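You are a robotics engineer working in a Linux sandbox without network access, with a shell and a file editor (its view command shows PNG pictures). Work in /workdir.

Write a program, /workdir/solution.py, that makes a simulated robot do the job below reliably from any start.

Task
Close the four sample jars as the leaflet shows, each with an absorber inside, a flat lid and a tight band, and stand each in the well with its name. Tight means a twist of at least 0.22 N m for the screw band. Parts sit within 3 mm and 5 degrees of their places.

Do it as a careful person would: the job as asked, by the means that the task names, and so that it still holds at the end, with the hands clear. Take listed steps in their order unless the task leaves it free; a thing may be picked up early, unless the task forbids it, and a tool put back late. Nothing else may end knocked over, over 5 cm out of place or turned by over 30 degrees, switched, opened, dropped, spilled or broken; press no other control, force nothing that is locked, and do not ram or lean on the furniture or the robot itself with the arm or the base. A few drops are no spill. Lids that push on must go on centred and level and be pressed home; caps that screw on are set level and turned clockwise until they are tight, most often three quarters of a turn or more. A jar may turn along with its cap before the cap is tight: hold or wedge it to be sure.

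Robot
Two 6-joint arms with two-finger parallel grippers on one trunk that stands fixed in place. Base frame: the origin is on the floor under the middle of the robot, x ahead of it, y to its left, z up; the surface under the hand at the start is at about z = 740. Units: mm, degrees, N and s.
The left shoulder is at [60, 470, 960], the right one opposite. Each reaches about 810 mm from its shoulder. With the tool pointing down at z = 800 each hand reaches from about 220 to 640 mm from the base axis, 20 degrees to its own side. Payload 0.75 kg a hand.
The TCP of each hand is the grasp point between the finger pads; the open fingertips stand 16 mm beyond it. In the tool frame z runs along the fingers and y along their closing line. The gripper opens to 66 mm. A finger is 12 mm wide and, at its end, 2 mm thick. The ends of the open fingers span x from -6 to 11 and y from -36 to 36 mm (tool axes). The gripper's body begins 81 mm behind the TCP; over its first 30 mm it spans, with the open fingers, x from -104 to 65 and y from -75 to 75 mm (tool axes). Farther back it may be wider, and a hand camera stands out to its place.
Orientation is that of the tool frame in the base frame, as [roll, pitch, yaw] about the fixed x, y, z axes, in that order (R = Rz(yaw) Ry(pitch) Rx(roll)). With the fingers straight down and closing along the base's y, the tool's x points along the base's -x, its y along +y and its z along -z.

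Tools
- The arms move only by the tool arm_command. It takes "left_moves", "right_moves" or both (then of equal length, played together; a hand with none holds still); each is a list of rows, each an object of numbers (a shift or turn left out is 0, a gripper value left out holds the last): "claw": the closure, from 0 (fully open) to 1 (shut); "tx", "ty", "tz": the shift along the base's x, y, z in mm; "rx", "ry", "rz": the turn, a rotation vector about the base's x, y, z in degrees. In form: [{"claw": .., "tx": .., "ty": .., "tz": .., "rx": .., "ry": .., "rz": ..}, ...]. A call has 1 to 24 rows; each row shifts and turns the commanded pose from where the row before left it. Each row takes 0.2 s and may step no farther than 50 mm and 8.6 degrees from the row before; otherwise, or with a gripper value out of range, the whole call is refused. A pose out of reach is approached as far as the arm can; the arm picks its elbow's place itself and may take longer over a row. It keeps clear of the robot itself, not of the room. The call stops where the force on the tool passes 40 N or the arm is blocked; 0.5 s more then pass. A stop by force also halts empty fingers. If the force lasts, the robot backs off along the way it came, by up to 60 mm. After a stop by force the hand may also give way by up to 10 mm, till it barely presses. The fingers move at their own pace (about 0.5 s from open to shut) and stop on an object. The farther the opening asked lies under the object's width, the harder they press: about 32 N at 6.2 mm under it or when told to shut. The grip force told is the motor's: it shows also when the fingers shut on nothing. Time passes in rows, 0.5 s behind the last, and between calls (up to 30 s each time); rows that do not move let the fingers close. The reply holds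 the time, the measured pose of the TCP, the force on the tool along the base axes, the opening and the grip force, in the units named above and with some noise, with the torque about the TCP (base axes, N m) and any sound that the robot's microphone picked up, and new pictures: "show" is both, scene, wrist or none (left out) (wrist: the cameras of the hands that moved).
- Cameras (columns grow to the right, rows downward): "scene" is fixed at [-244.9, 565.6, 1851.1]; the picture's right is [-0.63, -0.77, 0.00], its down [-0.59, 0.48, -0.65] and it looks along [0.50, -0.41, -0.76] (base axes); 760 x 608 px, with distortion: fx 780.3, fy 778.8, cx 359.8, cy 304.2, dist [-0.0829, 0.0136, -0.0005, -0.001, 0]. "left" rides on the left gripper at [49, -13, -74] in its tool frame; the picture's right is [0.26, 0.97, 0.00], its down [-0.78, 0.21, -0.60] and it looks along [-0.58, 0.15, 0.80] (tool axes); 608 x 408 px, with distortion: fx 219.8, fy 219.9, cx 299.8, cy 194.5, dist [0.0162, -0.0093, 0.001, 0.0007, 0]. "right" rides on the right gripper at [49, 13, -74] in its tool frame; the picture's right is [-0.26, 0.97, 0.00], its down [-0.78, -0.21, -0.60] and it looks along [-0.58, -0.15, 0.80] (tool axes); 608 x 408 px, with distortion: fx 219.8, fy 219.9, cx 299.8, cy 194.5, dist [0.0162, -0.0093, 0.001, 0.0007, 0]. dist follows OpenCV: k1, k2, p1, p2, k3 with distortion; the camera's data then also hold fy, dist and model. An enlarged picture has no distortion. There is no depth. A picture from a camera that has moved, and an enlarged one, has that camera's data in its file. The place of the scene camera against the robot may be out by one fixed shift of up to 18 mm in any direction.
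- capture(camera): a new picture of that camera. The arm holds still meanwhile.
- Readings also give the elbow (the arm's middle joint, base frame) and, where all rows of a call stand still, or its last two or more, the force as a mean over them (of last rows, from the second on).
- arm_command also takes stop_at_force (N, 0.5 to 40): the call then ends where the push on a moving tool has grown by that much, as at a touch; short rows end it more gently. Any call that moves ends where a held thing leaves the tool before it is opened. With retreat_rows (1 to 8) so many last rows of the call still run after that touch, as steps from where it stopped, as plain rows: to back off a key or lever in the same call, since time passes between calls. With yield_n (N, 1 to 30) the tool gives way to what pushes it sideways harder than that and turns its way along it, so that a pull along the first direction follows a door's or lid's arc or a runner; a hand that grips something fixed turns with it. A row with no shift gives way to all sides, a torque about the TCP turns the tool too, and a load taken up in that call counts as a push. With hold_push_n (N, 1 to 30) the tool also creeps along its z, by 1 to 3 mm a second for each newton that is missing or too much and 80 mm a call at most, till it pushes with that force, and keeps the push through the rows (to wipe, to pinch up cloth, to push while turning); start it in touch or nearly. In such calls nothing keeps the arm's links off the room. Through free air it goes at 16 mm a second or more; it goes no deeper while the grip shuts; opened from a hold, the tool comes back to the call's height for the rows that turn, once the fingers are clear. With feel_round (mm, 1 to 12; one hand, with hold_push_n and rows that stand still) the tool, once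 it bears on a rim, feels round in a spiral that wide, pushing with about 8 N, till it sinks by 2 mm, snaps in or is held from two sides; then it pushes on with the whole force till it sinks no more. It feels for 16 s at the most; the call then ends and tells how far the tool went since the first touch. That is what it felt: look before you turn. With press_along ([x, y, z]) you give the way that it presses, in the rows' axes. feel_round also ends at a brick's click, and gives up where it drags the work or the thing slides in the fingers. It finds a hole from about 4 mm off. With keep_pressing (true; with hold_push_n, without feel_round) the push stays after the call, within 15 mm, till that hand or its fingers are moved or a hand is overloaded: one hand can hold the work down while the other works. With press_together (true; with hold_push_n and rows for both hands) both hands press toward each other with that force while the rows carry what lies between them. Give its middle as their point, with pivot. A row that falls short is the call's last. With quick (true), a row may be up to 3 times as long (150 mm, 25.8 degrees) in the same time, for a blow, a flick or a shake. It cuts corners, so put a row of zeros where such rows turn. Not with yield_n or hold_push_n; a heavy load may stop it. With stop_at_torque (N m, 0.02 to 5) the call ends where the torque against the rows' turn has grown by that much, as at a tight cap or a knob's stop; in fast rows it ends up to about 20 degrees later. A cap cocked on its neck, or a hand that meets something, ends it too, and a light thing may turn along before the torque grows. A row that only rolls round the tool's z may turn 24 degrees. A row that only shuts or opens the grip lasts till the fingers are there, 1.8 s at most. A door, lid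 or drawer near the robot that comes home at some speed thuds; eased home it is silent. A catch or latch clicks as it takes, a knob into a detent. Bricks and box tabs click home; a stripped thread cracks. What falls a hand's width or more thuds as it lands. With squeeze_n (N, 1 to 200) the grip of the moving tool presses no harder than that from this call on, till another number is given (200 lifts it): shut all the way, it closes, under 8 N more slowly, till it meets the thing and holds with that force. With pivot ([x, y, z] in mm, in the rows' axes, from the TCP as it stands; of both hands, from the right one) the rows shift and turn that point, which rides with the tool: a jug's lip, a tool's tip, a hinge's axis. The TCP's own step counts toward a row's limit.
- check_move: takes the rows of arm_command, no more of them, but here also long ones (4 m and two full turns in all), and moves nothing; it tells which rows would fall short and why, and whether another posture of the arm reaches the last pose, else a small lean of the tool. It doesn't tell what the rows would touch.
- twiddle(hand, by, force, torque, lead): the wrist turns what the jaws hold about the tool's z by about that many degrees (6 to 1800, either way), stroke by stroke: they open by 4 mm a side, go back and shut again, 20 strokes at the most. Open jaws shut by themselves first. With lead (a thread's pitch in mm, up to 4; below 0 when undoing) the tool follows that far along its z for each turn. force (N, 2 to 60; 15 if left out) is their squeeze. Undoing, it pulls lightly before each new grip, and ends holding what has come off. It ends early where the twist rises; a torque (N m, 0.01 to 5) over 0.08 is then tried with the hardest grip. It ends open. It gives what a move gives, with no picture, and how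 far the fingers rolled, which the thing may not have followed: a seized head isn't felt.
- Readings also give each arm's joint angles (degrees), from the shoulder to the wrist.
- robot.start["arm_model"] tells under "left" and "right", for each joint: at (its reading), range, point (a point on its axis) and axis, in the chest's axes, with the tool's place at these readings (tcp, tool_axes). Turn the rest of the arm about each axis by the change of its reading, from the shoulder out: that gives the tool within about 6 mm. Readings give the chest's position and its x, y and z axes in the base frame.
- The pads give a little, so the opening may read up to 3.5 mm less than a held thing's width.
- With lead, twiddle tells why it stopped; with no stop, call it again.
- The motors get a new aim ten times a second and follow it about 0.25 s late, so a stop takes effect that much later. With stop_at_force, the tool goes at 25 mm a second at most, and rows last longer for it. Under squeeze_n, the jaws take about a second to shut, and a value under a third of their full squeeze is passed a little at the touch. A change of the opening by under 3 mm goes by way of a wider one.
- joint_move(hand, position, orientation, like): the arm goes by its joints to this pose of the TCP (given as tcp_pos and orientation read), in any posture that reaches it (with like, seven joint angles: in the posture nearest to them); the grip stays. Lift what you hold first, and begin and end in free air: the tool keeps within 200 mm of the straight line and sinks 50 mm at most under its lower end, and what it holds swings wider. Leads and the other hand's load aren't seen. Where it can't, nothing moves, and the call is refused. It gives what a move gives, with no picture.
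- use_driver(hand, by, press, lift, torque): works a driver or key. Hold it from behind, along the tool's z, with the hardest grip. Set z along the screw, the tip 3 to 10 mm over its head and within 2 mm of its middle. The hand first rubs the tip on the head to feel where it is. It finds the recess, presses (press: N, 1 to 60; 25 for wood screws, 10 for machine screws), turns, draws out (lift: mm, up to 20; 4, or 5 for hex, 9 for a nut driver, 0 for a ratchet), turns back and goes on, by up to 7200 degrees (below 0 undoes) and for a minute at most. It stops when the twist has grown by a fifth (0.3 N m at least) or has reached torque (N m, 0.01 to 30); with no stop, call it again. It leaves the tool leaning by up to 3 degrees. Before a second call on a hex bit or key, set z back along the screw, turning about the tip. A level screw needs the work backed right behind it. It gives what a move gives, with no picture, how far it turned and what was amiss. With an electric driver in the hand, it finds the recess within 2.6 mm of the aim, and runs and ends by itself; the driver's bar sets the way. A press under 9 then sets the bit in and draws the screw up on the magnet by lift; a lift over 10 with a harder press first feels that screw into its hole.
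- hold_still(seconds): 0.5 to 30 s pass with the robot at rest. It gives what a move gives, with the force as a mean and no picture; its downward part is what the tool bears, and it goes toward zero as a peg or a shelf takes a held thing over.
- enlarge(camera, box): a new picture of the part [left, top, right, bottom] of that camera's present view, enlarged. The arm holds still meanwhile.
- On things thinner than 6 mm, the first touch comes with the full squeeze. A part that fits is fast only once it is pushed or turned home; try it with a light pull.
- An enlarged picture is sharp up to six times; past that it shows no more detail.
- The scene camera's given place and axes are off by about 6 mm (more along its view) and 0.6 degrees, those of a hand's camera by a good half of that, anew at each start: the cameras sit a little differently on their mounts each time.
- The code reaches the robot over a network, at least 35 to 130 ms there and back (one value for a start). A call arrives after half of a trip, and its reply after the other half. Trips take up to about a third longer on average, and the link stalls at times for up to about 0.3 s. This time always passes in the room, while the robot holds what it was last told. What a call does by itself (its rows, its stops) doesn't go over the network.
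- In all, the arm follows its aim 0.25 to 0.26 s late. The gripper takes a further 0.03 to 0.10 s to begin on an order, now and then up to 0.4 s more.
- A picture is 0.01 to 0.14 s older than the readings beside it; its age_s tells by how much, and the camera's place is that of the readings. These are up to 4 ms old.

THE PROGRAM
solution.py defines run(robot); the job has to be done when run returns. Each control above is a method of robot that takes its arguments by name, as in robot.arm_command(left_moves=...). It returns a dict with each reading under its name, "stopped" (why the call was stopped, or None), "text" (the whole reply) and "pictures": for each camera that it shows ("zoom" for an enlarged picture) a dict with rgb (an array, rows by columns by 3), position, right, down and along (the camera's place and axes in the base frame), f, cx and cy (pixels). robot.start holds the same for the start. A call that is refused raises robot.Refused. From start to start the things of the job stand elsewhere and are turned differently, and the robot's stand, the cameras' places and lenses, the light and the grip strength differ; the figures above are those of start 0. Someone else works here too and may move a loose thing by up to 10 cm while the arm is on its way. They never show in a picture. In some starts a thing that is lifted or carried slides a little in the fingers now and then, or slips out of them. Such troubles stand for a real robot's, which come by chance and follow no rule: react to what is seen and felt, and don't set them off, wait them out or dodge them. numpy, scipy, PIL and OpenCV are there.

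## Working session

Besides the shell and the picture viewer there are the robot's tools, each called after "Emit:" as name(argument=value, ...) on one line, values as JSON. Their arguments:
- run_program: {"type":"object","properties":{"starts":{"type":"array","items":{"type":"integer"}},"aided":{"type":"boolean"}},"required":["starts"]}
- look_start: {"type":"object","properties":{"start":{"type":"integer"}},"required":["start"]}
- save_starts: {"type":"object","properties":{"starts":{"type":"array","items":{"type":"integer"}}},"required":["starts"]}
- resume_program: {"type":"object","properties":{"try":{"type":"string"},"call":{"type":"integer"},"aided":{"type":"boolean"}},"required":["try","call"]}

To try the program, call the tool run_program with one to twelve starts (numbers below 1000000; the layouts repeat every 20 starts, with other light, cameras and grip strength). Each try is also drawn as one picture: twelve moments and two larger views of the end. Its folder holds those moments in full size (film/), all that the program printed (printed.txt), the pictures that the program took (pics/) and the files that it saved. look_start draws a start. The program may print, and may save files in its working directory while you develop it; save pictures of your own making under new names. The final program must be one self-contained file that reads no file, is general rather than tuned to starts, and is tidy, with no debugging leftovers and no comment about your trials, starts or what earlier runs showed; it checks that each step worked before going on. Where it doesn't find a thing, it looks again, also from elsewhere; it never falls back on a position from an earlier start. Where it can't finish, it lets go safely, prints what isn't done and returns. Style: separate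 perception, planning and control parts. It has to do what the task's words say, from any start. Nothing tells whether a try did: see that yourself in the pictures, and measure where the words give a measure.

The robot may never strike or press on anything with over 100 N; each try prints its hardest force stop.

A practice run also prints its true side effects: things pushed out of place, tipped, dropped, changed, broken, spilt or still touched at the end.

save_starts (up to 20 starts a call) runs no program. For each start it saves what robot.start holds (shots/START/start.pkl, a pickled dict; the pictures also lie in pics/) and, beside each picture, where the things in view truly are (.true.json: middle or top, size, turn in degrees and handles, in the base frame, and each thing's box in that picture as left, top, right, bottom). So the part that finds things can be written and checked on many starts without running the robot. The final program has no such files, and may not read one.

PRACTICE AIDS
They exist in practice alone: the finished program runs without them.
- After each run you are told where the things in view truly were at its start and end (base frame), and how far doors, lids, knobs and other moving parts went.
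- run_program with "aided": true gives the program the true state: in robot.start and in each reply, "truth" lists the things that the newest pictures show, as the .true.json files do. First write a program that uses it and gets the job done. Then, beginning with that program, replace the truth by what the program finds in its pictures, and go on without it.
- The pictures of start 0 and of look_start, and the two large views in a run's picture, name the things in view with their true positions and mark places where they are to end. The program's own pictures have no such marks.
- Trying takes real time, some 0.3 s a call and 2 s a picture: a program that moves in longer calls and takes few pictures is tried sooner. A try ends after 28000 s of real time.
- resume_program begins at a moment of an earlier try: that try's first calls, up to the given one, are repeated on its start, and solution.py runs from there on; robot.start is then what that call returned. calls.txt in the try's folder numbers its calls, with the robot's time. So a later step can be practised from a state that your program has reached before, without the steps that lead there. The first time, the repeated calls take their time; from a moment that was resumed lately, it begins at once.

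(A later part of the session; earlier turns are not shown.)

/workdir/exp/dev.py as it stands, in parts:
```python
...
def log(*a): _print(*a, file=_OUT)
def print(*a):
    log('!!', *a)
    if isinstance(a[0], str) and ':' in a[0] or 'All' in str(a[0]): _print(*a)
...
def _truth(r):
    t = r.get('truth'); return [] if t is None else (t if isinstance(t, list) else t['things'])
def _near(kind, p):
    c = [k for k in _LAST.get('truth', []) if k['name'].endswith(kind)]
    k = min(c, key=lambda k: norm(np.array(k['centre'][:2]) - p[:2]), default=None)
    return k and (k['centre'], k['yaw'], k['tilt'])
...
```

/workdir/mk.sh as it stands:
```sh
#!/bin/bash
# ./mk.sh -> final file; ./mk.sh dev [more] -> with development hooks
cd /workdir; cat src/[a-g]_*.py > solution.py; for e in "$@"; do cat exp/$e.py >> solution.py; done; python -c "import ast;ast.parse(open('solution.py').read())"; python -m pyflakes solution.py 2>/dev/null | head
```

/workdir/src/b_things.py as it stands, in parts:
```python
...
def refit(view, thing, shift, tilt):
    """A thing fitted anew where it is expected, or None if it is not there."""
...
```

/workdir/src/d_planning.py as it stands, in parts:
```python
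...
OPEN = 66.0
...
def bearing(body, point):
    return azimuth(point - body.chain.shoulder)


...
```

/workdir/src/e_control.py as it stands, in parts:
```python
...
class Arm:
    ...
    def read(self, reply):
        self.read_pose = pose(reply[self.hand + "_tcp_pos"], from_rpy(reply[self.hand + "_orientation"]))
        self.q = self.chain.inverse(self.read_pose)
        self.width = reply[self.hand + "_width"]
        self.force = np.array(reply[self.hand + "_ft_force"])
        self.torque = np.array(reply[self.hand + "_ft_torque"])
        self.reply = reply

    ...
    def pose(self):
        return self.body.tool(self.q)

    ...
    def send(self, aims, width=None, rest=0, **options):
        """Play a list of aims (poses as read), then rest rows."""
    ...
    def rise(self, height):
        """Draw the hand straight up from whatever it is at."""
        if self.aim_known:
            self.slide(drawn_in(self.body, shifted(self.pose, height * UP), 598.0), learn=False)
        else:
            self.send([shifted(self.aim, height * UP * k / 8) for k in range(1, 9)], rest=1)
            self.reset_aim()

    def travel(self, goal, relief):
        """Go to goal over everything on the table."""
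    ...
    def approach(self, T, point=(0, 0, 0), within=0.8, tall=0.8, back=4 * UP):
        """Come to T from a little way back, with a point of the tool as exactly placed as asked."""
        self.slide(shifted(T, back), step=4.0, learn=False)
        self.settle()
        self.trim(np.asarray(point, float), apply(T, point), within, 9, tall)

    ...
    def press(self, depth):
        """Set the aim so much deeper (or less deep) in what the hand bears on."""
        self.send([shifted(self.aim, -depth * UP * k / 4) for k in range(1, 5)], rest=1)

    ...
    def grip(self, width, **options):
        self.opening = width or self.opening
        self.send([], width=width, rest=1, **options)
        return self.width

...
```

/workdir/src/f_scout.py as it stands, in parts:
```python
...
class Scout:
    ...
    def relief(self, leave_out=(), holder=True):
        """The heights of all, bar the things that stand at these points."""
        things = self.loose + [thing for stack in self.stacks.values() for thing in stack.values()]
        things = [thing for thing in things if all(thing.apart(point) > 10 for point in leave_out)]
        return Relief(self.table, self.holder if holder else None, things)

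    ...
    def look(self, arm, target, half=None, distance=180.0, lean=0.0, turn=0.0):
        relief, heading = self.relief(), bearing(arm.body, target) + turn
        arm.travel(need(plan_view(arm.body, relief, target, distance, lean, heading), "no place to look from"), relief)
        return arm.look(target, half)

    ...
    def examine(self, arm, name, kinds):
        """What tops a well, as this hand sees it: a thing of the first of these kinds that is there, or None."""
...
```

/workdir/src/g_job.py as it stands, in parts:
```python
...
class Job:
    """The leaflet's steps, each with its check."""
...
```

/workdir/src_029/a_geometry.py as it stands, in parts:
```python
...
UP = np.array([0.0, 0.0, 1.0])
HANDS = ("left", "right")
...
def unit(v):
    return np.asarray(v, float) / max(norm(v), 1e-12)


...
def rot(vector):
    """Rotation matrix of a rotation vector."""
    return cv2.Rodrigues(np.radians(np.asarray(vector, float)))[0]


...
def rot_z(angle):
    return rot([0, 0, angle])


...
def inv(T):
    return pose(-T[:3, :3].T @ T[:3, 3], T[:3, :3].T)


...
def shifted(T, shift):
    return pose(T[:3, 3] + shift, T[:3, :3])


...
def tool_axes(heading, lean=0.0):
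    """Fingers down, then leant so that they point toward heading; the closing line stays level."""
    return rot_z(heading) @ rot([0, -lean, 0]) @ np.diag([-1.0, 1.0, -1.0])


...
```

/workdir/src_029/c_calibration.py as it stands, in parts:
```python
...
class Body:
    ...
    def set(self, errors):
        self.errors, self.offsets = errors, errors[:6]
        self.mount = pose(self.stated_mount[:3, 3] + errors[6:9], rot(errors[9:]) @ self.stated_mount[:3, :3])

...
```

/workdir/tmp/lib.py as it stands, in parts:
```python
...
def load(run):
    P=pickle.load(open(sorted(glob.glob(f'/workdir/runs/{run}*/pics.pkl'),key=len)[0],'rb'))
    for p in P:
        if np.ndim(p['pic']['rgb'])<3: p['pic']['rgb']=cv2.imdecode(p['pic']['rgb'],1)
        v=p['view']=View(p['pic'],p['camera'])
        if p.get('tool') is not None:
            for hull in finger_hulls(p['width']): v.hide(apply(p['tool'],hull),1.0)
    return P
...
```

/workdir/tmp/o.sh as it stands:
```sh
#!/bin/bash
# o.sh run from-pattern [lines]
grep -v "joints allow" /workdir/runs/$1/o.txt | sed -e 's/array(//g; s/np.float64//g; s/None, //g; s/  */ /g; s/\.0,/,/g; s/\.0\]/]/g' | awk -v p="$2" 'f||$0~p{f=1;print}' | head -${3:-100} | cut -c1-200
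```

```bash
cd /workdir; tmp/o.sh 032_start103 "===== tighten" 175 | grep -v "^pic\|holder\|refit" | sed -e "s/'tilt', //; s/'q', /q/; s/roll //" | cut -c1-110 | head -110
```

```text
===== tighten ['beet'] call 817 real 1204 cpu 67
 seated ('band', [411.8, 28.7, 816.2]), 0.1, q0.99) TRUE ([409, 30, 809], 11, 0)
 grip 66.0 -> 65.9 at [407. 39.94 892. ] lean 15 F [ 1.4 -2.6 4.3] q [51. 34. 75. -0. 58. -1.]
 trim [0.71 0.06 0.17] F [ 7. -7.6 3.5]
 grip 0.0 -> 57.4 at [410.5 29.85 822.46] lean 1 F [0.5 0.4 2.2] q [ 52. 51. 54. -1. 75. 135.]
 [410.9 28.7 822.1] F [-4. 5. 5.] M 0.05 w 57.4 (809, -29.0) (779, -81.0)
 [410.8 28.5 821.8] F [-3. 5. 5.] M 0.02 w 57.4 (809, -70.0) (779, -91.0)
 [410.8 28.3 821.4] F [-5. 7. 4.] M 0.04 w 57.3 (808, -110.0) (779, -94.0)
 [410.3 28.3 821.3] F [-6. 8. 4.] M 0.12 w 57.3 (808, -149.0) (780, -95.0)
 [410. 28.5 821.2] F [-17. 20. 2.] M 0.1 w 57.3 (808, 170.0) (780, -95.0)
 [410.5 28.8 820.3] F [-5. 7. 2.] M 0.04 w 57.4 (807, 130.0) (780, -97.0)
 [410.6 28.9 819.4] F [ 10. -14. 9.] M 0.09 w 57.4 (807, 90.0) (779, -127.0)
 grip 66.0 -> 66.0 at [410.1 29.05 819.56] lean 1 F [-3.1 2.6 0.5] q [ 52. 51. 55. -1. 74. -145.]
 trim [-0.48 -0.18 -2.52] F [ 0.2 -0.2 1.5]
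 grip 0.0 -> 57.4 at [409.71 28.95 817.67] lean 1 F [ 5.5 -5.8 1.6] q [ 52. 51. 55. -1. 73. 135.]
 [410. 27.9 817. ] F [ 6. -6. 6.] M 0.04 w 57.4 (807, 50.0) (779, -130.0)
 [409.9 28.3 816.6] F [ 4. -5. 5.] M 0.07 w 57.4 (806, 10.0) (779, -131.0)
 [411.5 28.2 813.9] F [-0. 3. 12.] M 0.09 w 57.0 (806, -8.0) (779, -131.0)
 [411.3 28. 813.7] F [-2. 4. 11.] M 0.04 w 57.0 (806, -27.0) (779, -132.0)
 [411.3 27.5 813.3] F [-2. 2. 13.] M 0.1 w 56.9 (806, -47.0) (779, -132.0)
 [412.2 28.1 812. ] F [ 6. -9. 15.] M 0.22 w 56.9 (805, -65.0) (779, -138.0)
 [412. 28. 811.5] F [-3. 7. 11.] M 0.18 w 56.9 (805, -85.0) (779, -157.0)
 [411.8 27.5 810.6] F [ 7. -8. 15.] M 0.34 w 56.9 (805, -104.0) (779, -176.0)
 [411.5 27.6 810.1] F [ 0. 1. 14.] M 0.28 w 56.9 (805, -124.0) (779, 164.0)
 [411.7 28.3 809.7] F [-3. 4. 12.] M 0.16 w 56.9 (805, -144.0) (779, 145.0)
 [411.8 28.5 809.4] F [-3. 7. 12.] M 0.24 w 56.9 (805, -163.0) (779, 125.0)
 [411.8 29. 808.9] F [-14. 19. 9.] M 0.21 w 56.9 (805, 177.0) (779, 105.0)
 grip 66.0 -> 65.8 at [406.71 30.83 811.14] lean 0 F [-0.9 0.5 0.5] q [ 52. 51. 56. -1. 73. -145.]
 trim [0.2 0.47 0.42] F [ 7.7 -11.7 1.8]
 grip 0.0 -> 58.3 at [410.62 30.55 818.06] lean 0 F [-1.3 1.6 1.2] q [ 52. 51. 55. -0. 74. 135.]
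 [411.2 27. 810.4] F [ 2. -4. 12.] M 0.28 w 57.0 (805, 164.0) (779, 93.0)
 [410.4 27.3 809.3] F [-8. 9. 10.] M 0.2 w 57.0 (805, 146.0) (779, 75.0)
 [409.9 27.5 809. ] F [-14. 17. 10.] M 0.15 w 57.0 (805, 126.0) (779, 55.0)
 [410.1 28.3 808. ] F [ 3. -8. 13.] M 0.23 w 57.0 (805, 108.0) (779, 37.0)
 [410.3 29. 807.8] F [-9. 10. 10.] M 0.16 w 57.0 (805, 88.0) (779, 17.0)
 [410.7 29.1 807.5] F [-11. 14. 9.] M 0.25 w 57.0 (805, 69.0) (779, -2.0)
 [411.2 29.5 807.2] F [ 3. -4. 12.] M 0.22 w 57.0 (805, 49.0) (779, -22.0)
 [411.9 30.2 806.5] F [-10. 12. 9.] M 0.23 w 57.0 (805, 29.0) (779, -42.0)
 [412.9 30.1 805.5] F [ 5. -7. 9.] M 0.24 w 56.5 (805, 9.0) (779, -61.0)
 [411.6 29.3 805.5] F [-6. 6. 7.] M 0.06 w 56.5 (805, -12.0) (779, -82.0)
 [411.9 29. 805.4] F [-15. 18. 6.] M 0.11 w 56.5 (805, -31.0) (779, -102.0)
 [412.6 28.5 805.3] F [ 11. -17. 13.] M 0.29 w 56.2 (805, -51.0) (779, -121.0)
 [412.6 28.4 805.3] F [-12. 14. 5.] M 0.13 w 56.2 (805, -72.0) (779, -142.0)
 [412.9 27.6 805.2] F [-0. -1. 7.] M 0.09 w 56.2 (805, -92.0) (779, -162.0)
 grip 66.0 -> 66.2 at [408.71 34.94 806.19] lean 1 F [-1. 1.8 -3.2] q [ 52. 52. 55. -1. 74. -145.]
 trim [ 0.36 -0.12 0.42] F [ 2.9 -6.2 -2.5]
 grip 0.0 -> 57.7 at [408.02 34.14 819.06] lean 1 F [ 14.7 -19.3 0.7] q [ 52. 50. 57. -1. 73. 135.]
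 [409.5 30.9 815.9] F [-0. -3. 11.] M 0.24 w 56.9 (805, -105.0) (779, -175.0)
 [409.1 31. 815.7] F [ 0. -3. 13.] M 0.27 w 56.9 (805, -125.0) (779, 165.0)
 [408.4 31.5 815.4] F [-9. 10. 8.] M 0.09 w 56.9 (805, -145.0) (779, 145.0)
 [409. 31.9 815. ] F [ 6. -9. 13.] M 0.26 w 56.9 (805, -164.0) (779, 126.0)
 [409.1 32.3 815. ] F [-0. 0. 11.] M 0.3 w 57.1 (805, 176.0) (779, 106.0)
 [409. 32.7 814.5] F [-11. 14. 7.] M 0.15 w 57.1 (805, 157.0) (779, 87.0)
 [409.5 32.7 814.5] F [-12. 15. 8.] M 0.18 w 57.1 (805, 137.0) (779, 67.0)
 [409.8 32.7 814.3] F [-4. 6. 10.] M 0.29 w 57.1 (805, 117.0) (779, 47.0)
 [409.5 32.6 814.3] F [-10. 13. 7.] M 0.15 w 57.1 (806, 97.0) (779, 27.0)
 [410.8 33.4 813.3] F [-16. 20. 6.] M 0.19 w 57.1 (805, 77.0) (779, 7.0)
 [411. 33. 813.1] F [ 6. -7. 9.] M 0.11 w 57.1 (805, 57.0) (779, -13.0)
 [410.1 31.7 812.9] F [-0. 0. 8.] M 0.14 w 57.1 (805, 36.0) (779, -33.0)
 [411.2 31.5 813.2] F [ 9. -12. 12.] M 0.22 w 57.1 (805, 17.0) (779, -53.0)
 [411.5 31.6 812.8] F [ 7. -8. 8.] M 0.16 w 57.1 (805, -3.0) (779, -73.0)
 grip 66.0 -> 66.0 at [406.32 34.53 815.74] lean 0 F [-0.3 2.5 -0.3] q [ 52. 51. 57. -1. 73. -145.]
!! Setback: the band on the beet jar is not tight.
 grip 66.0 -> 66.0 at [405.55 37.54 838.5 ] lean 1 F [-2.9 4.2 -1.5] q [ 52. 49. 55. -1. 78. -145.]
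 seated ('band', [409.5, 33. , 812.1]), 0, q0.99) TRUE ([407, 34, 805], -4, 0)
 grip 66.0 -> 66.0 at [409.51 39.75 891.81] lean 15 F [ 13.7 -17.8 -1.6] q [51. 34. 74. -0. 57. -1.]
 trim [-0.37 0.41 -0.69] F [-6.8 7.4 -0.2]
 grip 0.0 -> 58.0 at [408.74 33.24 817.88] lean 1 F [ 4.9 -7.8 2.4] q [ 51. 50. 57. -0. 72. 135.]
 [408.8 29.5 810.6] F [-11. 10. 10.] M 0.3 w 57.2 (805, -14.0) (779, -84.0)
 [407.9 29.9 810.4] F [-6. 5. 13.] M 0.36 w 57.2 (805, -33.0) (779, -103.0)
 [407.9 30.5 809.8] F [-10. 10. 12.] M 0.4 w 57.0 (806, -51.0) (779, -120.0)
 grip 66.0 -> 66.3 at [406.34 32.43 812.87] lean 1 F [-1.6 0.9 -0.1] q [52. 51. 57. -0. 72. 75.]
===== tighten ['spinach'] call 971 real 1514 cpu 68
 seated ('band', [427.5, 119.4, 816.3]), 0.1, q0.98) TRUE ([425, 120, 809], -170, 0)
 grip 66.0 -> 66.3 at [421.54 129.64 891.3 ] lean 15 F [ 12.5 -13.5 -3.1] q [43. 23. 92. -1. 50. -1.]
 trim [0.08 0.29 0.34] F [ 8.1 -7.1 1.7]
 grip 0.0 -> 57.2 at [426.02 120.68 822.75] lean 1 F [ 9. -8. 4.2] q [ 44. 39. 78. -0. 63. 135.]
 [427.3 119.9 822.1] F [ 6. -6. 8.] M 0.03 w 57.2 (809, 150.0) (779, -99.0)
 [427.5 119.6 821.8] F [ 6. -5. 7.] M 0.05 w 57.2 (809, 110.0) (779, -100.0)
 [427. 118.6 821.3] F [ 7. -6. 7.] M 0.01 w 57.2 (808, 70.0) (779, -108.0)
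 [425.7 118.4 821.2] F [-0. 0. 5.] M 0.05 w 57.0 (808, 30.0) (779, -108.0)
 [425.4 118.2 821. ] F [-2. 0. 6.] M 0.08 w 57.0 (808, -10.0) (780, -111.0)
 [425. 118.9 820.7] F [-1. -1. 5.] M -0.02 w 57.0 (808, -50.0) (780, -112.0)
 [425.3 120. 820.1] F [-3. 2. 5.] M 0.11 w 57.0 (807, -89.0) (780, -113.0)
 grip 66.0 -> 65.9 at [424.61 120.77 819.93] lean 1 F [ 0.6 -0.2 -0.4] q [ 44. 39. 78. -1. 63. -145.]
 trim [-0.28 -0.04 -0.08] F [ 0.7 -1.2 -0.1]
 grip 0.0 -> 57.9 at [424.92 120.97 819.83] lean 0 F [ 1.1 -1.5 0.7] q [ 44. 39. 78. -0. 63. 135.]
 [425.8 119.7 818.7] F [-0. -0. 5.] M 0.03 w 58.0 (806, -129.0) (779, -117.0)
 [425.8 119.8 818.5] F [-2. 1. 3.] M 0.03 w 58.0 (806, -169.0) (780, -127.0)
 [427.6 118.7 816.4] F [-6. 5. 10.] M 0.03 w 58.1 (805, 171.0) (779, -128.0)
 [427.6 118.7 816. ] F [-5. 4. 10.] M 0.1 w 57.7 (805, 151.0) (779, -133.0)
 [428.7 119.2 815.7] F [ 1. -1. 15.] M 0.26 w 57.7 (805, 132.0) (779, -149.0)
 [428.3 118.9 815.2] F [-6. 5. 13.] M 0.29 w 57.7 (805, 112.0) (779, -169.0)
 [428.1 119.1 814.3] F [-7. 6. 12.] M 0.29 w 57.7 (805, 93.0) (779, 173.0)
 [427.7 118.3 811.1] F [ 1. -3. 12.] M 0.26 w 57.6 (805, 78.0) (779, 157.0)
 [427.2 118.7 809.8] F [-1. 0. 12.] M 0.18 w 57.0 (805, 62.0) (779, 141.0)
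 [427.1 119.1 808.7] F [-1. -1. 12.] M 0.22 w 56.9 (805, 43.0) (779, 123.0)
 [427.1 119.5 808.3] F [-2. 2. 10.] M 0.15 w 56.9 (805, 24.0) (779, 104.0)
 [427. 119.6 808.1] F [-1. -0. 11.] M 0.18 w 56.9 (805, 4.0) (779, 84.0)
 grip 66.0 -> 65.9 at [420.93 125.66 810.08] lean 1 F [-2.3 3.1 -5.2] q [ 44. 40. 79. -0. 63. -145.]
 trim [-0.07 -0.85 0.18] F [ 5.7 -5.9 1.4]
 grip 0.0 -> 58.0 at [424.04 123.88 819.04] lean 1 F [-11.8 9.9 -0.7] q [ 44. 38. 79. -1. 62. 134.]
 [424.9 119.2 808.5] F [-3. -2. 13.] M 0.27 w 56.8 (805, -4.0) (779, 76.0)
 [423.6 119.4 808.3] F [-2. -2. 13.] M 0.25 w 56.8 (805, -24.0) (779, 56.0)
 [423.5 120. 807.8] F [-9. 5. 11.] M 0.3 w 56.8 (805, -43.0) (779, 37.0)
 [423.5 121.2 807.6] F [-9. 5. 10.] M 0.25 w 56.8 (805, -63.0) (779, 17.0)
 [423.8 122.4 807.3] F [-1. 0. 12.] M 0.37 w 56.8 (806, -82.0) (779, -2.0)
 [424.6 123.2 806.9] F [-8. 6. 10.] M 0.26 w 56.8 (806, -102.0) (780, -21.0)
 [425.3 123.9 806.2] F [-9. 8. 8.] M 0.32 w 57.0 (806, -122.0) (780, -41.0)
 [425.7 124.6 805.9] F [-0. 0. 11.] M 0.27 w 57.0 (806, -142.0) (780, -61.0)
```

```bash
cd /workdir; cat > tmp/ti.py <<'EOF'
import re,sys,glob
for f in sorted(glob.glob(f'/workdir/runs/{sys.argv[1]}_*/o.txt')):
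    T=open(f).read().split('===== tighten')[1:]
    for t in T:
        out=[]; pj=None
        for l in t.split('=====')[0].split('\n'):
            m=re.match(r'\s+roll \[(.*?)\] F \[(.*?)\] M (\S+) w (\S+) (\(.*?\)|None) (\(.*?\)|None)',l)
            if m:
                z=float(m[1].split()[2]); fz=float(m[2].split()[2]); b,j=eval(m[5]),eval(m[6])
                if b and j:
                    dj=0 if pj is None else (pj-j[1]+180)%360-180; pj=j[1]
                    if b[0]<=805.5 or float(m[3])>.2: out.append(f"{float(m[3])*100:.0f}/{fz:.0f}N/{dj:.0f}°/{(b[1]-j[1])%360:.0f}@{z-800:.0f}")
                else: out.append(f'{float(m[3])*100:.0f}?')
            elif l.startswith('  grip 0.0'): out.append('|')
        print(f.split('/')[-2][-3:],t[2:7],' '.join(out)[:230])
EOF
python tmp/ti.py 032 | grep -v "^103"
```

```text
100 'pump | | 3/14N/0°/145@15 10/13N/0°/126@14 24/8N/8°/118@13 | 25/12N/15°/118@13 14/13N/13°/117@12 36/17N/11°/116@11 26/15N/7°/115@9 48/12N/1°/115@9 37/12N/9°/116@8 | 23/12N/19°/116@15 18/8N/15°/116@12 25/8N/18°/115@10 29/9N/19°/115@10 16
100 'beet | 6/3N/0°/277@21 -1/4N/19°/296@20 12/4N/22°/318@20 5/2N/8°/326@20 7/3N/4°/330@20 8/0N/8°/338@20 7/2N/40°/18@20 | 13/5N/2°/20@21 6/4N/23°/43@21 6/11N/1°/44@20 3/9N/0°/44@19 13/13N/1°/45@19 8/13N/1°/46@18 13/15N/0°/46@18 11/17N/1°/4
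100 'spin | | 21/12N/1°/142@15 20/15N/13°/136@13 26/12N/18°/135@12 17/14N/19°/135@11 21/13N/15°/135@9 16/14N/19°/135@8 26/12N/18°/133@8 24/12N/19°/133@7 | 25/13N/17°/131@11 29/12N/20°/131@11 14/16N/18°/130@10 33/12N/18°/129@9 24/11N/19°/130
101 'pump | | 8/17N/0°/267@16 24/10N/6°/255@16 40/14N/18°/254@16 42/15N/18°/254@14
101 'beet | | 22/10N/3°/11@21 28/13N/17°/9@20 41/14N/19°/9@19 41/16N/19°/9@19
101 'toma | 13/5N/0°/153@26 2/4N/9°/162@25 10/4N/20°/182@25 9/4N/21°/203@25 10/4N/8°/211@25 12/5N/3°/214@24 -2/2N/30°/244@24 | 12/6N/0°/244@21 11/8N/0°/244@21 7/13N/0°/244@19 2/13N/0°/244@19 3/18N/-1°/243@18 2/12N/0°/243@16 15/15N/1°/244@16
101 'spin | | 6/19N/0°/346@14 32/17N/13°/342@14 25/14N/19°/341@13 32/17N/17°/341@11 28/17N/20°/340@10 23/14N/20°/340@10 32/14N/19°/340@9 | 30/16N/15°/341@8 35/17N/15°/340@7 53/16N/9°/339@6 54/14N/17°/339@4
102 'pump | | | 6/13N/0°/213@11 10/13N/0°/193@11 40/14N/12°/186@10 | 43/17N/12°/186@13 38/18N/19°/186@12
102 'toma | | 23/18N/0°/132@17 42/16N/15°/128@16 42/19N/19°/128@15
102 'beet | | 8/21N/1°/87@18 30/20N/0°/68@18 | 48/24N/17°/66@14 55/24N/19°/67@14
102 'spin | 2/9N/0°/0@21 4/9N/0°/0@21 4/6N/20°/20@21 7/5N/17°/37@21 3/7N/1°/38@20 3/5N/13°/51@20 3/6N/2°/53@20 | 7/9N/1°/54@20 1/7N/1°/55@19 6/19N/0°/55@17 8/20N/0°/55@17 22/20N/0°/55@15 42/16N/12°/67@12 32/17N/18°/85@12 49/18N/13°/98@9 55/
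104 'spin | | 5/10N/0°/329@17 14/15N/1°/311@15 25/12N/13°/305@15 25/11N/19°/304@14 21/13N/17°/305@13 38/13N/15°/304@12 23/10N/20°/304@12 30/10N/18°/304@11 31/12N/19°/304@10 | 30/15N/13°/304@12 36/13N/15°/303@10 33/12N/19°/303@9 32/12N/19°/3
104 'beet | | 26/13N/1°/146@15 20/11N/19°/145@14 27/14N/14°/145@11 36/12N/13°/145@9 44/12N/18°/144@9
104 'toma | | 3/16N/1°/93@14 22/17N/1°/74@14 29/14N/16°/71@14 35/15N/16°/70@11 28/12N/12°/71@8 30/13N/19°/70@8 28/14N/19°/70@7 31/12N/20°/70@7 | 34/12N/10°/70@9 27/12N/17°/69@8 45/12N/17°/69@7 59/15N/19°/69@7
106 'beet | | 6/10N/1°/205@17 16/13N/0°/185@17 29/11N/9°/175@16 31/13N/19°/175@16 29/11N/15°/174@14 30/13N/19°/174@14 31/14N/17°/173@13 46/17N/19°/173@12 45/15N/20°/173@12
106 'spin | 10/8N/0°/50@22 12/9N/0°/50@22 4/5N/1°/51@21 5/5N/12°/63@21 14/6N/2°/65@21 10/5N/0°/65@20 11/6N/1°/66@20 | 9/5N/2°/68@20 6/4N/19°/87@20 8/10N/-1°/86@18 11/12N/0°/86@18 34/14N/16°/102@18 41/14N/18°/120@17 35/14N/20°/140@17 52/16N/
106 'pump | | 11/16N/1°/226@18 19/16N/0°/206@17 25/14N/12°/199@17 34/20N/19°/198@16 47/18N/19°/198@16 45/16N/20°/198@16
106 'toma | | 14/21N/0°/151@18 13/18N/1°/131@17 34/22N/8°/120@16 51/19N/18°/119@15 53/20N/20°/119@15
107 'toma | | 0/1N/1°/46@18 25/11N/1°/32@16 24/12N/17°/30@16 43/14N/18°/30@16 38/13N/19°/30@16
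107 'spin | | 13/19N/0°/309@18 32/17N/2°/292@18 42/18N/18°/291@18 48/19N/18°/290@17
107 'pump | | 30/14N/4°/233@18 37/14N/13°/231@17 42/16N/20°/231@17
107 'beet | 3/7N/0°/222@21 5/8N/0°/222@21 9/9N/0°/222@21 9/6N/1°/223@21 3/6N/1°/224@20 12/5N/1°/225@20 12/2N/1°/226@19 | 6/5N/0°/226@20 7/2N/2°/228@19 40/18N/2°/230@17 39/15N/19°/249@16
108 'spin | | 5/12N/0°/63@15 27/12N/2°/46@14 38/12N/18°/45@14 34/11N/20°/44@14 | 32/16N/17°/45@15 34/14N/18°/44@14 36/12N/19°/44@13 29/14N/20°/44@13 31/14N/20°/44@13 34/15N/18°/43@10 19/9N/21°/43@10 29/11N/20°/44@10 25/10N/20°/43@10 22/12N/
108 'beet | 2/7N/0°/139@22 11/5N/1°/140@21 1/2N/4°/144@21 2/0N/4°/148@21 | 6/6N/3°/162@20 8/7N/0°/162@19 12/15N/0°/162@17 16/13N/9°/171@16 25/14N/14°/185@14 37/15N/18°/203@14 24/11N/20°/223@13 42/17N/18°/241@13 38/17N/20°/261@12
108 'toma | | 16/15N/6°/198@15 21/13N/18°/197@14 17/13N/15°/197@12 17/9N/19°/197@12 20/11N/19°/196@11 27/17N/19°/197@10 42/16N/18°/196@9 40/15N/20°/196@8
108 'pump | | 14/8N/0°/48@18 20/14N/1°/34@13 22/13N/16°/33@12 23/15N/19°/33@10 20/15N/20°/33@10 25/14N/19°/32@9 30/17N/20°/32@8 42/19N/19°/32@8 48/17N/20°/32@6
```

```bash
cd /workdir; ls -lt exp | head -8; f=$(ls -t exp/*.py | sed -n 2p); echo $f; head -60 $f; grep -n "^cal" runs/032_start103/o.txt -A1; grep -n "=====" runs/032_start103/o.txt | tail -8; sed -n '810,840p' runs/032_start103/calls.txt | cut -c1-120
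```

```text
total 116
-rw-r--r-- 1 agent agent 5688 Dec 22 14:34 dev.py
-rw-r--r-- 1 agent agent 2212 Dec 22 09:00 e21.py
-rw-r--r-- 1 agent agent 1593 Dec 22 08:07 e20.py
-rw-r--r-- 1 agent agent 1206 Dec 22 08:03 e19.py
-rw-r--r-- 1 agent agent 1578 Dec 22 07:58 e18.py
-rw-r--r-- 1 agent agent 1530 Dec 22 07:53 e17.py
-rw-r--r-- 1 agent agent  955 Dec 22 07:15 e16.py
exp/e21.py
def viewpoint(body,target,distance,direction=UP,headings=None,pixel=GAZE):
    best=None
    for heading in (bearing(body,target)+np.arange(-135,136,22.5) if headings is None else headings):
        for lean in range(-40,41,8):
            T=gazing(body,target,tool_axes(heading,lean),distance,pixel)
            off=angle_between(apply(T,body.mount[:3,3])-target,direction)
            if (best is not None and (off/10)**2>best[0]) or lowest(T)<812: continue
            c=(off/10)**2+strain(body,T)
            if np.isfinite(c) and (best is None or c<best[0]): best=(c,T,off)
    return best
def run(robot):
    x=X(robot)
    try: go(x,robot)
    finally: x.save(); pickle.dump(([x.bodies[h].errors for h in HANDS],x.cal.holder()),open('cal.pkl','wb'))
def go(x,robot):
    import glob,json
    L,R=x.arms['left'],x.arms['right']
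    x.park(L); x.park(R); p=np.array([480,70,766.]); L.move(viewpoint(L.body,p,340)[1]); v=x.look(L,tag='overview'); f=find_holder(v,p,130,tilt=4); x.log('overview',f and (f.position,f.support))
    Hd=x.calibrate(f.position if f else np.array(named(x.last,'holder')[0]['centre']))
    for a,ts in((L,[(290,410),(440,410),(600,410),(610,90),(310,90)]),(R,[(290,-290),(440,-290),(600,-290)])):
        seen={}
        for t in ts:
            sg=1 if a is L else -1
            c,T,off=viewpoint(a.body,np.r_[t,750.],340,headings=[-15*sg],pixel=(300,80)); a.move(T); x.look(a,tag='survey'); x.log('survey',t,off,a.q)
        for p in PICS:
            if p['tag'] in('survey','cal'):
                for k in things(p): seen[tuple(k['centre'])]=k
        n=0
        for k in sorted(seen.values(),key=lambda k:k['centre'][1]):
            if 'holder' in k['name'] or (('band' in k['name'] or 'lid' in k['name'])!=(a is R)): continue
            if 'sachet' in k['name'] or 'lid' in k['name']:
                n+=1
                if n%2: continue
            p=np.array(k['centre'])+[3,-3,3]; b=viewpoint(a.body,p,170)
            if b is None: x.log('no view',k); continue
            a.move(shifted(b[1],[0,0,30])); a.move(b[1]); x.zoom(a,p,52,'close '+k['name']); x.log(k['name'],k['centre'],k['tilt'],'off',round(b[2]),a.q.round(),a.reply['stopped'] or '')
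        x.park(a)
17:cal [array([-0.14,  0.06, -0.23,  0.5 , -0.4 ,  0.26,  2.32, -1.76, -0.48, -0.07, -0.31,  0.  ]), array([ 0.03,  0.02,  0.07, -0.27, -0.7 ,  0.04, -0.71,  2.46,  5.98,  0.05, -0.56, -0.01])] [555.74  81.19 766.  ]
18-===== survey [] call 34 real 75 cpu 5
595:===== <lambda> [] call 815 real 1202 cpu 67
598:===== tighten ['beet'] call 817 real 1204 cpu 67
686:===== tighten ['spinach'] call 971 real 1514 cpu 68
755:===== tighten ['pumpkin'] call 1092 real 1771 cpu 70
828:===== tighten ['tomato'] call 1207 real 2016 cpu 71
872:===== return_holder [] call 1281 real 2167 cpu 72
890:===== rest ['left'] call 1317 real 2234 cpu 76
891:===== rest ['right'] call 1318 real 2236 cpu 76
810 1338.0 s arm_command
811 1339.2 s arm_command
812 1341.4 s arm_command
813 1343.7 s arm_command
814 1343.9 s enlarge
815 1344.0 s capture
816 1346.2 s arm_command
817 1346.3 s capture
818 1348.3 s arm_command
819 1348.4 s enlarge
820 1348.5 s capture
821 1349.5 s arm_command
822 1354.7 s arm_command
823 1356.2 s arm_command
824 1356.3 s enlarge
825 1358.5 s arm_command
826 1359.4 s arm_command
827 1361.5 s arm_command
828 1363.3 s arm_command
829 1364.7 s arm_command
830 1367.7 s arm_command
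831 1370.3 s arm_command
832 1372.4 s arm_command
833 1374.0 s arm_command
834 1375.4 s arm_command
835 1376.4 s arm_command
836 1377.9 s arm_command
837 1379.5 s arm_command
838 1381.2 s arm_command
839 1382.8 s arm_command
840 1384.6 s arm_command
```

Emit:
save_starts(starts=[103])

```text
shots/103: start.pkl, pics/000_scene.true.json, pics/000_right.true.json, pics/000_left.true.json
```

```bash
cd /workdir; sed -n '595,600p' runs/032_start103/o.txt | cut -c1-200; cat src/a_geometry.py | sed -n 1,165p
```

```text
===== <lambda> [] call 815 real 1202 cpu 67
pic 172 t=1346 call=817 look_at_holder
  holder (array([373.8,  73.4, 766.6]), -11.6, 137, np.float64(0.88)) TRUE ([371.0, 74.0, 753.0], -12.0, 0)
===== tighten ['beet'] call 817 real 1204 cpu 67
pic 173 t=1348 call=819 tighten/examine/look_in
pic 174 t=1348 call=820 tighten/examine
"""Close four sample jars as the leaflet shows and leave each in the well with its name.

Parts of the program:
  geometry     poses and the arm's kinematic chain
  perception   finds things in pictures and fits their outlines
  calibration  learns each arm's joint offsets and camera mount from views of the holder
  planning     chooses grasps, viewpoints and a place for the holder
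  control      moves an arm against its joint friction
  job          the leaflet's steps, each with its check

Units: mm, degrees, N. Poses are 4 x 4 matrices.
"""
import math
from collections import namedtuple

import cv2
import numpy as np
from scipy.optimize import least_squares

# ======================================================================== geometry

UP = np.array([0.0, 0.0, 1.0])
HANDS = ("left", "right")


def norm(v):
    return math.hypot(*v)


def unit(v):
    return np.asarray(v, float) / max(norm(v), 1e-12)


def cross(a, b):
    return np.array([a[1] * b[2] - a[2] * b[1], a[2] * b[0] - a[0] * b[2], a[0] * b[1] - a[1] * b[0]])


def rot(vector):
    """Rotation matrix of a rotation vector."""
    return cv2.Rodrigues(np.radians(np.asarray(vector, float)))[0]


def rotvec(R):
    """Rotation vector of a rotation matrix (under a half turn)."""
    v = 0.5 * np.array([R[2, 1] - R[1, 2], R[0, 2] - R[2, 0], R[1, 0] - R[0, 1]])
    return unit(v) * np.degrees(np.arctan2(norm(v), 0.5 * (np.trace(R) - 1)))


def rot_z(angle):
    return rot([0, 0, angle])


def rot_between(a, b):
    """The smallest rotation that takes direction a to direction b."""
    return rot(unit(cross(a, b)) * angle_between(a, b))


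def angle_between(a, b):
    return math.degrees(math.atan2(norm(cross(a, b)), np.dot(a, b)))


def angle_about(axis, a, b):
    """The turn about axis that takes a to b."""
    a, b = a - axis * (a @ axis), b - axis * (b @ axis)
    return math.degrees(math.atan2(cross(a, b) @ axis, a @ b))


def azimuth(v):
    return math.degrees(math.atan2(v[1], v[0]))


def wrap(angle):
    return (angle + 180.0) % 360.0 - 180.0


def orthonormal(M):
    u, _, vt = np.linalg.svd(np.asarray(M, float))
    return u @ vt


def pose(position=(0, 0, 0), R=np.eye(3)):
    T = np.eye(4)
    T[:3, :3], T[:3, 3] = R, position
    return T


def inv(T):
    return pose(-T[:3, :3].T @ T[:3, 3], T[:3, :3].T)


def apply(T, points):
    return np.asarray(points, float) @ T[:3, :3].T + T[:3, 3]


def shifted(T, shift):
    return pose(T[:3, 3] + shift, T[:3, :3])


def from_rpy(angles):
    return rot_z(angles[2]) @ rot([0, angles[1], 0]) @ rot([angles[0], 0, 0])


def to_rpy(R):
    return np.degrees([np.arctan2(R[2, 1], R[2, 2]), -np.arcsin(R[2, 0]), np.arctan2(R[1, 0], R[0, 0])])


def tool_axes(heading, lean=0.0):
    """Fingers down, then leant so that they point toward heading; the closing line stays level."""
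    return rot_z(heading) @ rot([0, -lean, 0]) @ np.diag([-1.0, 1.0, -1.0])


class Chain:
    """The six turning joints of one arm, as the robot describes them."""

    JOINTS = [0, 1, 3, 4, 5, 6]

    def __init__(self, start, hand):
        model = start["arm_model"][hand]
        chest = pose(start["chest position"], orthonormal(np.transpose(start["chest axes"])))
        self.home = np.array(model["at"])[self.JOINTS]
        self.limits = np.array(model["range"])[self.JOINTS]
        self.points = apply(chest, model["point"])[self.JOINTS]
        self.axes = np.array([unit(chest[:3, :3] @ a) for a in np.array(model["axis"])[self.JOINTS]])
        self.tool = chest @ pose(model["tcp"], orthonormal(np.transpose(model["tool_axes"])))
        self.shoulder, self.elbow, self.wrist = self.points[[1, 2, 4]]
        self.wrist_in_tool = apply(inv(self.tool), self.wrist)
        self.upper, self.fore = norm(self.elbow - self.shoulder), norm(self.wrist - self.elbow)

    def link(self, joint, turn):
        R = rot(self.axes[joint] * turn)
        return pose(self.points[joint] - R @ self.points[joint], R)

    def forward(self, q):
        T = np.eye(4)
        for joint, turn in enumerate(q - self.home):
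            T = T @ self.link(joint, turn)
        return T @ self.tool

    def span(self, T):
        """Distance from the shoulder to the wrist for the tool pose T."""
        return norm(apply(T, self.wrist_in_tool) - self.shoulder)

    def inverse(self, T):
        """Joint angles for T with the elbow up and the wrist bent down."""
        return self.solve(T @ inv(self.forward(self.solve(T))) @ T)

    def solve(self, T):
        """The same in closed form, for axes that meet exactly."""
        axes, d = self.axes, np.zeros(6)
        wrist = apply(T, self.wrist_in_tool) - self.shoulder
        d[0] = angle_about(axes[0], self.wrist - self.shoulder, wrist)
        bend = (wrist @ wrist - self.upper ** 2 - self.fore ** 2) / (2 * self.upper * self.fore)
        d[2] = np.degrees(np.arccos(np.clip(bend, -1, 1)))
        d[2] -= angle_about(axes[2], self.elbow - self.shoulder, self.wrist - self.elbow)
        d[1] = angle_about(axes[1], apply(self.link(2, d[2]), self.wrist) - self.shoulder,
                           rot(-axes[0] * d[0]) @ wrist)
        arm = rot(axes[0] * d[0]) @ rot(axes[1] * d[1]) @ rot(axes[2] * d[2])
        rest = arm.T @ T[:3, :3] @ self.tool[:3, :3].T
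        along = self.tool[:3, 2]
        forearm = unit(self.wrist - self.elbow)
        d[4] = angle_between(forearm, rest @ along) - angle_about(axes[4], forearm, along)
        d[3] = angle_about(axes[3], rot(axes[4] * d[4]) @ along, rest @ along)
        spin = (rot(axes[3] * d[3]) @ rot(axes[4] * d[4])).T @ rest
        d[5] = angle_about(axes[5], axes[4], spin @ axes[4])
        return wrap(self.home + d)
```

```bash
cd /workdir; cat > exp/e22.py <<'EOF'

def _run(robot):
    st = pickle.load(open('/workdir/shots/103/start.pkl', 'rb')); now = robot.start
    robot.start = dict(st); job = Job(robot); s = job.scout; robot.start = now
    E = [[-0.14,0.06,-0.23,0.5,-0.4,0.26,2.32,-1.76,-0.48,-0.07,-0.31,0.], [0.03,0.02,0.07,-0.27,-0.7,0.04,-0.71,2.46,5.98,0.05,-0.56,-0.01]]
    for h, e in zip(HANDS, E): s.bodies[h].set(np.array(e)); s.arms[h].read(now)
    s.holder = s.home = pose([373.8, 73.4, 766.6], rot_z(-11.6)); s.active = 'left'; arm = s.arms['left']
    def tr():
        _LAST['truth'] = _truth(_LAST['reply']); return _near('band', arm.pose[:3, 3]), _near('jar', arm.pose[:3, 3]), _near('holder', arm.pose[:3, 3])
    def take(name, spin=-135):
        band = s.examine(arm, name, ['band']); arm.grip(OPEN)
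        R = tool_axes(bearing(arm.body, band.position)) @ rot_z(spin)
        arm.travel(pose(band.position + 29 * UP, R), s.relief())
        band = refit(arm.look(band.position, 45.0), band, (3, 3, 3), 0.3)
        arm.approach(pose(band.position + 5.5 * UP, R), within=0.6, tall=0.8); arm.grip(0.0, squeeze_n=200)
        return band
    def leave():
        arm.grip(OPEN); arm.aim_known = False; arm.rise(40.0)
    def turn(label, angle, step, **k):
        q0, t0 = arm.q[5], arm.reply['t']; rows = int(angle / step); log('X before', label, 'z', arm.pose[2, 3].round(1), 'F', arm.force, 'M', arm.torque, tr())
        try: arm.send([arm.aim @ pose(R=rot_z(angle * j / rows)) for j in range(1, rows + 1)], **k); r = 'through'
        except Setback as e: r = str(e)
        log('X after ', label, r[:90], '| rolled %.0f in %.1fs' % (q0 - arm.q[5], arm.reply['t'] - t0), 'z', arm.pose[2, 3].round(1), 'F', arm.force, 'M', arm.torque, tr())
    def tilt(band, deg, depth):
        foot = pose(np.r_[arm.aim[:2, 3], arm.aim[2, 3] - 62]); ax = arm.pose[:3, 0] * [1, 1, 0]
        arm.send([shifted(foot @ pose(R=rot(unit(ax) * deg * j / 6)) @ inv(foot) @ arm.aim, -depth * UP * j / 6) for j in range(1, 7)], rest=1)
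    for n, name in enumerate(['beet', 'spinach', 'pumpkin', 'tomato']):
        band = take(name); arm.press(8)
        turn('free', 280, 11.7 if n % 2 else 8, stop_at_torque=0.12)
        if arm.aim_known: arm.press(-10)
        leave()
        band = take(name)
        if n == 0:
            arm.press(10); turn('second', 200, 8, stop_at_torque=0.12); leave()
            for M in (0.2, 0.25, 0.3):
                take(name, -45); arm.press(22); turn(f'press22 {M}', 60, 4, stop_at_torque=M); leave()
        if n == 1:
            turn('second push', 190, 8, stop_at_torque=0.25, hold_push_n=12); leave()
            for N, M in ((12, 0.25), (18, 0.25), (18, 0.3)):
                take(name, -45); turn(f'hold{N} {M}', 60, 4, stop_at_torque=M, hold_push_n=N); leave()
        if n == 2:
            arm.press(10); turn('second', 200, 8, stop_at_torque=0.12); leave()
            for deg, depth, M in ((8, 10, 0.3), (12, 10, 0.3), (-12, 14, 0.35)):
                take(name, -45); tilt(band, deg, depth); turn(f'tilt{deg} {depth} {M}', 40, 4, stop_at_torque=M); leave()
        if n == 3:
            arm.press(10); turn('second', 200, 8, stop_at_torque=0.12); leave()
            for side, depth, M in ((10, 12, 0.3), (16, 12, 0.3), (-16, 16, 0.35)):
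                take(name, -15); way = unit(arm.pose[:3, 0] * [1, 1, 0]) * side - depth * UP
                arm.send([shifted(arm.aim, way * j / 5) for j in range(1, 6)], rest=1); turn(f'side{side} {depth} {M}', 40, 4, stop_at_torque=M); leave()
    s.examine(arm, 'tomato', ['band'])
EOF
./mk.sh dev e22
```

```text
(no output)
```

Emit:
resume_program(try="032_start103", call=816, aided=true)

```text
start 103: the program ran to its end; ended at 2098 s after 423 calls; force stops 0; side effects: none; picture: runs/034_start103/film.png
truly, at the start (base frame, mm): jar holder middle [554.0, 82.0, 753.0], turned -13.0 degrees; tomato jar middle [341.0, 83.0, 769.0], turned 166.0 degrees; small absorber sachet middle [620.0, 426.0, 760.0], turned -88.0 degrees; flat lid middle [492.0, -163.0, 766.0], turned -99.0 degrees; spinach jar middle [371.0, 282.0, 778.0], turned -109.0 degrees; small absorber sachet middle [622.0, 370.0, 760.0], turned -88.0 degrees; flat lid middle [580.0, -177.0, 766.0], turned -99.0 degrees; pumpkin jar middle [568.0, 250.0, 784.0], turned -116.0 degrees; small absorber sachet middle [623.0, 314.0, 760.0], turned -88.0 degrees; flat lid middle [566.0, -265.0, 766.0], turned -99.0 degrees; beet jar middle [614.0, 529.0, 769.0], turned 12.0 degrees; small absorber sachet middle [625.0, 258.0, 760.0], turned -88.0 degrees; flat lid middle [552.0, -353.0, 766.0], turned -99.0 degrees; screw band middle [366.0, -44.0, 747.0], turned 100.0 degrees; screw band middle [379.0, -155.0, 762.0], turned -49.0 degrees; screw band middle [321.0, -348.0, 756.0], turned 85.0 degrees
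truly, at the end (base frame, mm): jar holder middle [371.0, 75.0, 753.0], turned -12.0 degrees; tomato jar middle [338.0, 136.0, 779.0], turned -27.0 degrees; flat lid middle [410.0, 29.0, 807.0], turned 30.0 degrees; spinach jar middle [428.0, 116.0, 779.0], turned 123.0 degrees; flat lid middle [428.0, 115.0, 807.0], turned -165.0 degrees; pumpkin jar middle [319.0, 49.0, 779.0], turned 21.0 degrees; flat lid middle [339.0, 136.0, 807.0], turned 132.0 degrees; beet jar middle [410.0, 30.0, 779.0], turned 32.0 degrees; flat lid middle [319.0, 48.0, 807.0], turned 129.0 degrees; screw band middle [428.0, 116.0, 805.0], turned 42.0 degrees; screw band middle [410.0, 30.0, 805.0], turned 103.0 degrees; screw band middle [319.0, 49.0, 805.0], turned 135.0 degrees; screw band middle [338.0, 136.0, 805.0], turned 153.0 degrees; jar board middle [522.0, 339.0, 747.0], turned -88.0 degrees; lid board middle [478.0, -251.0, 752.0], turned -99.0 degrees
```

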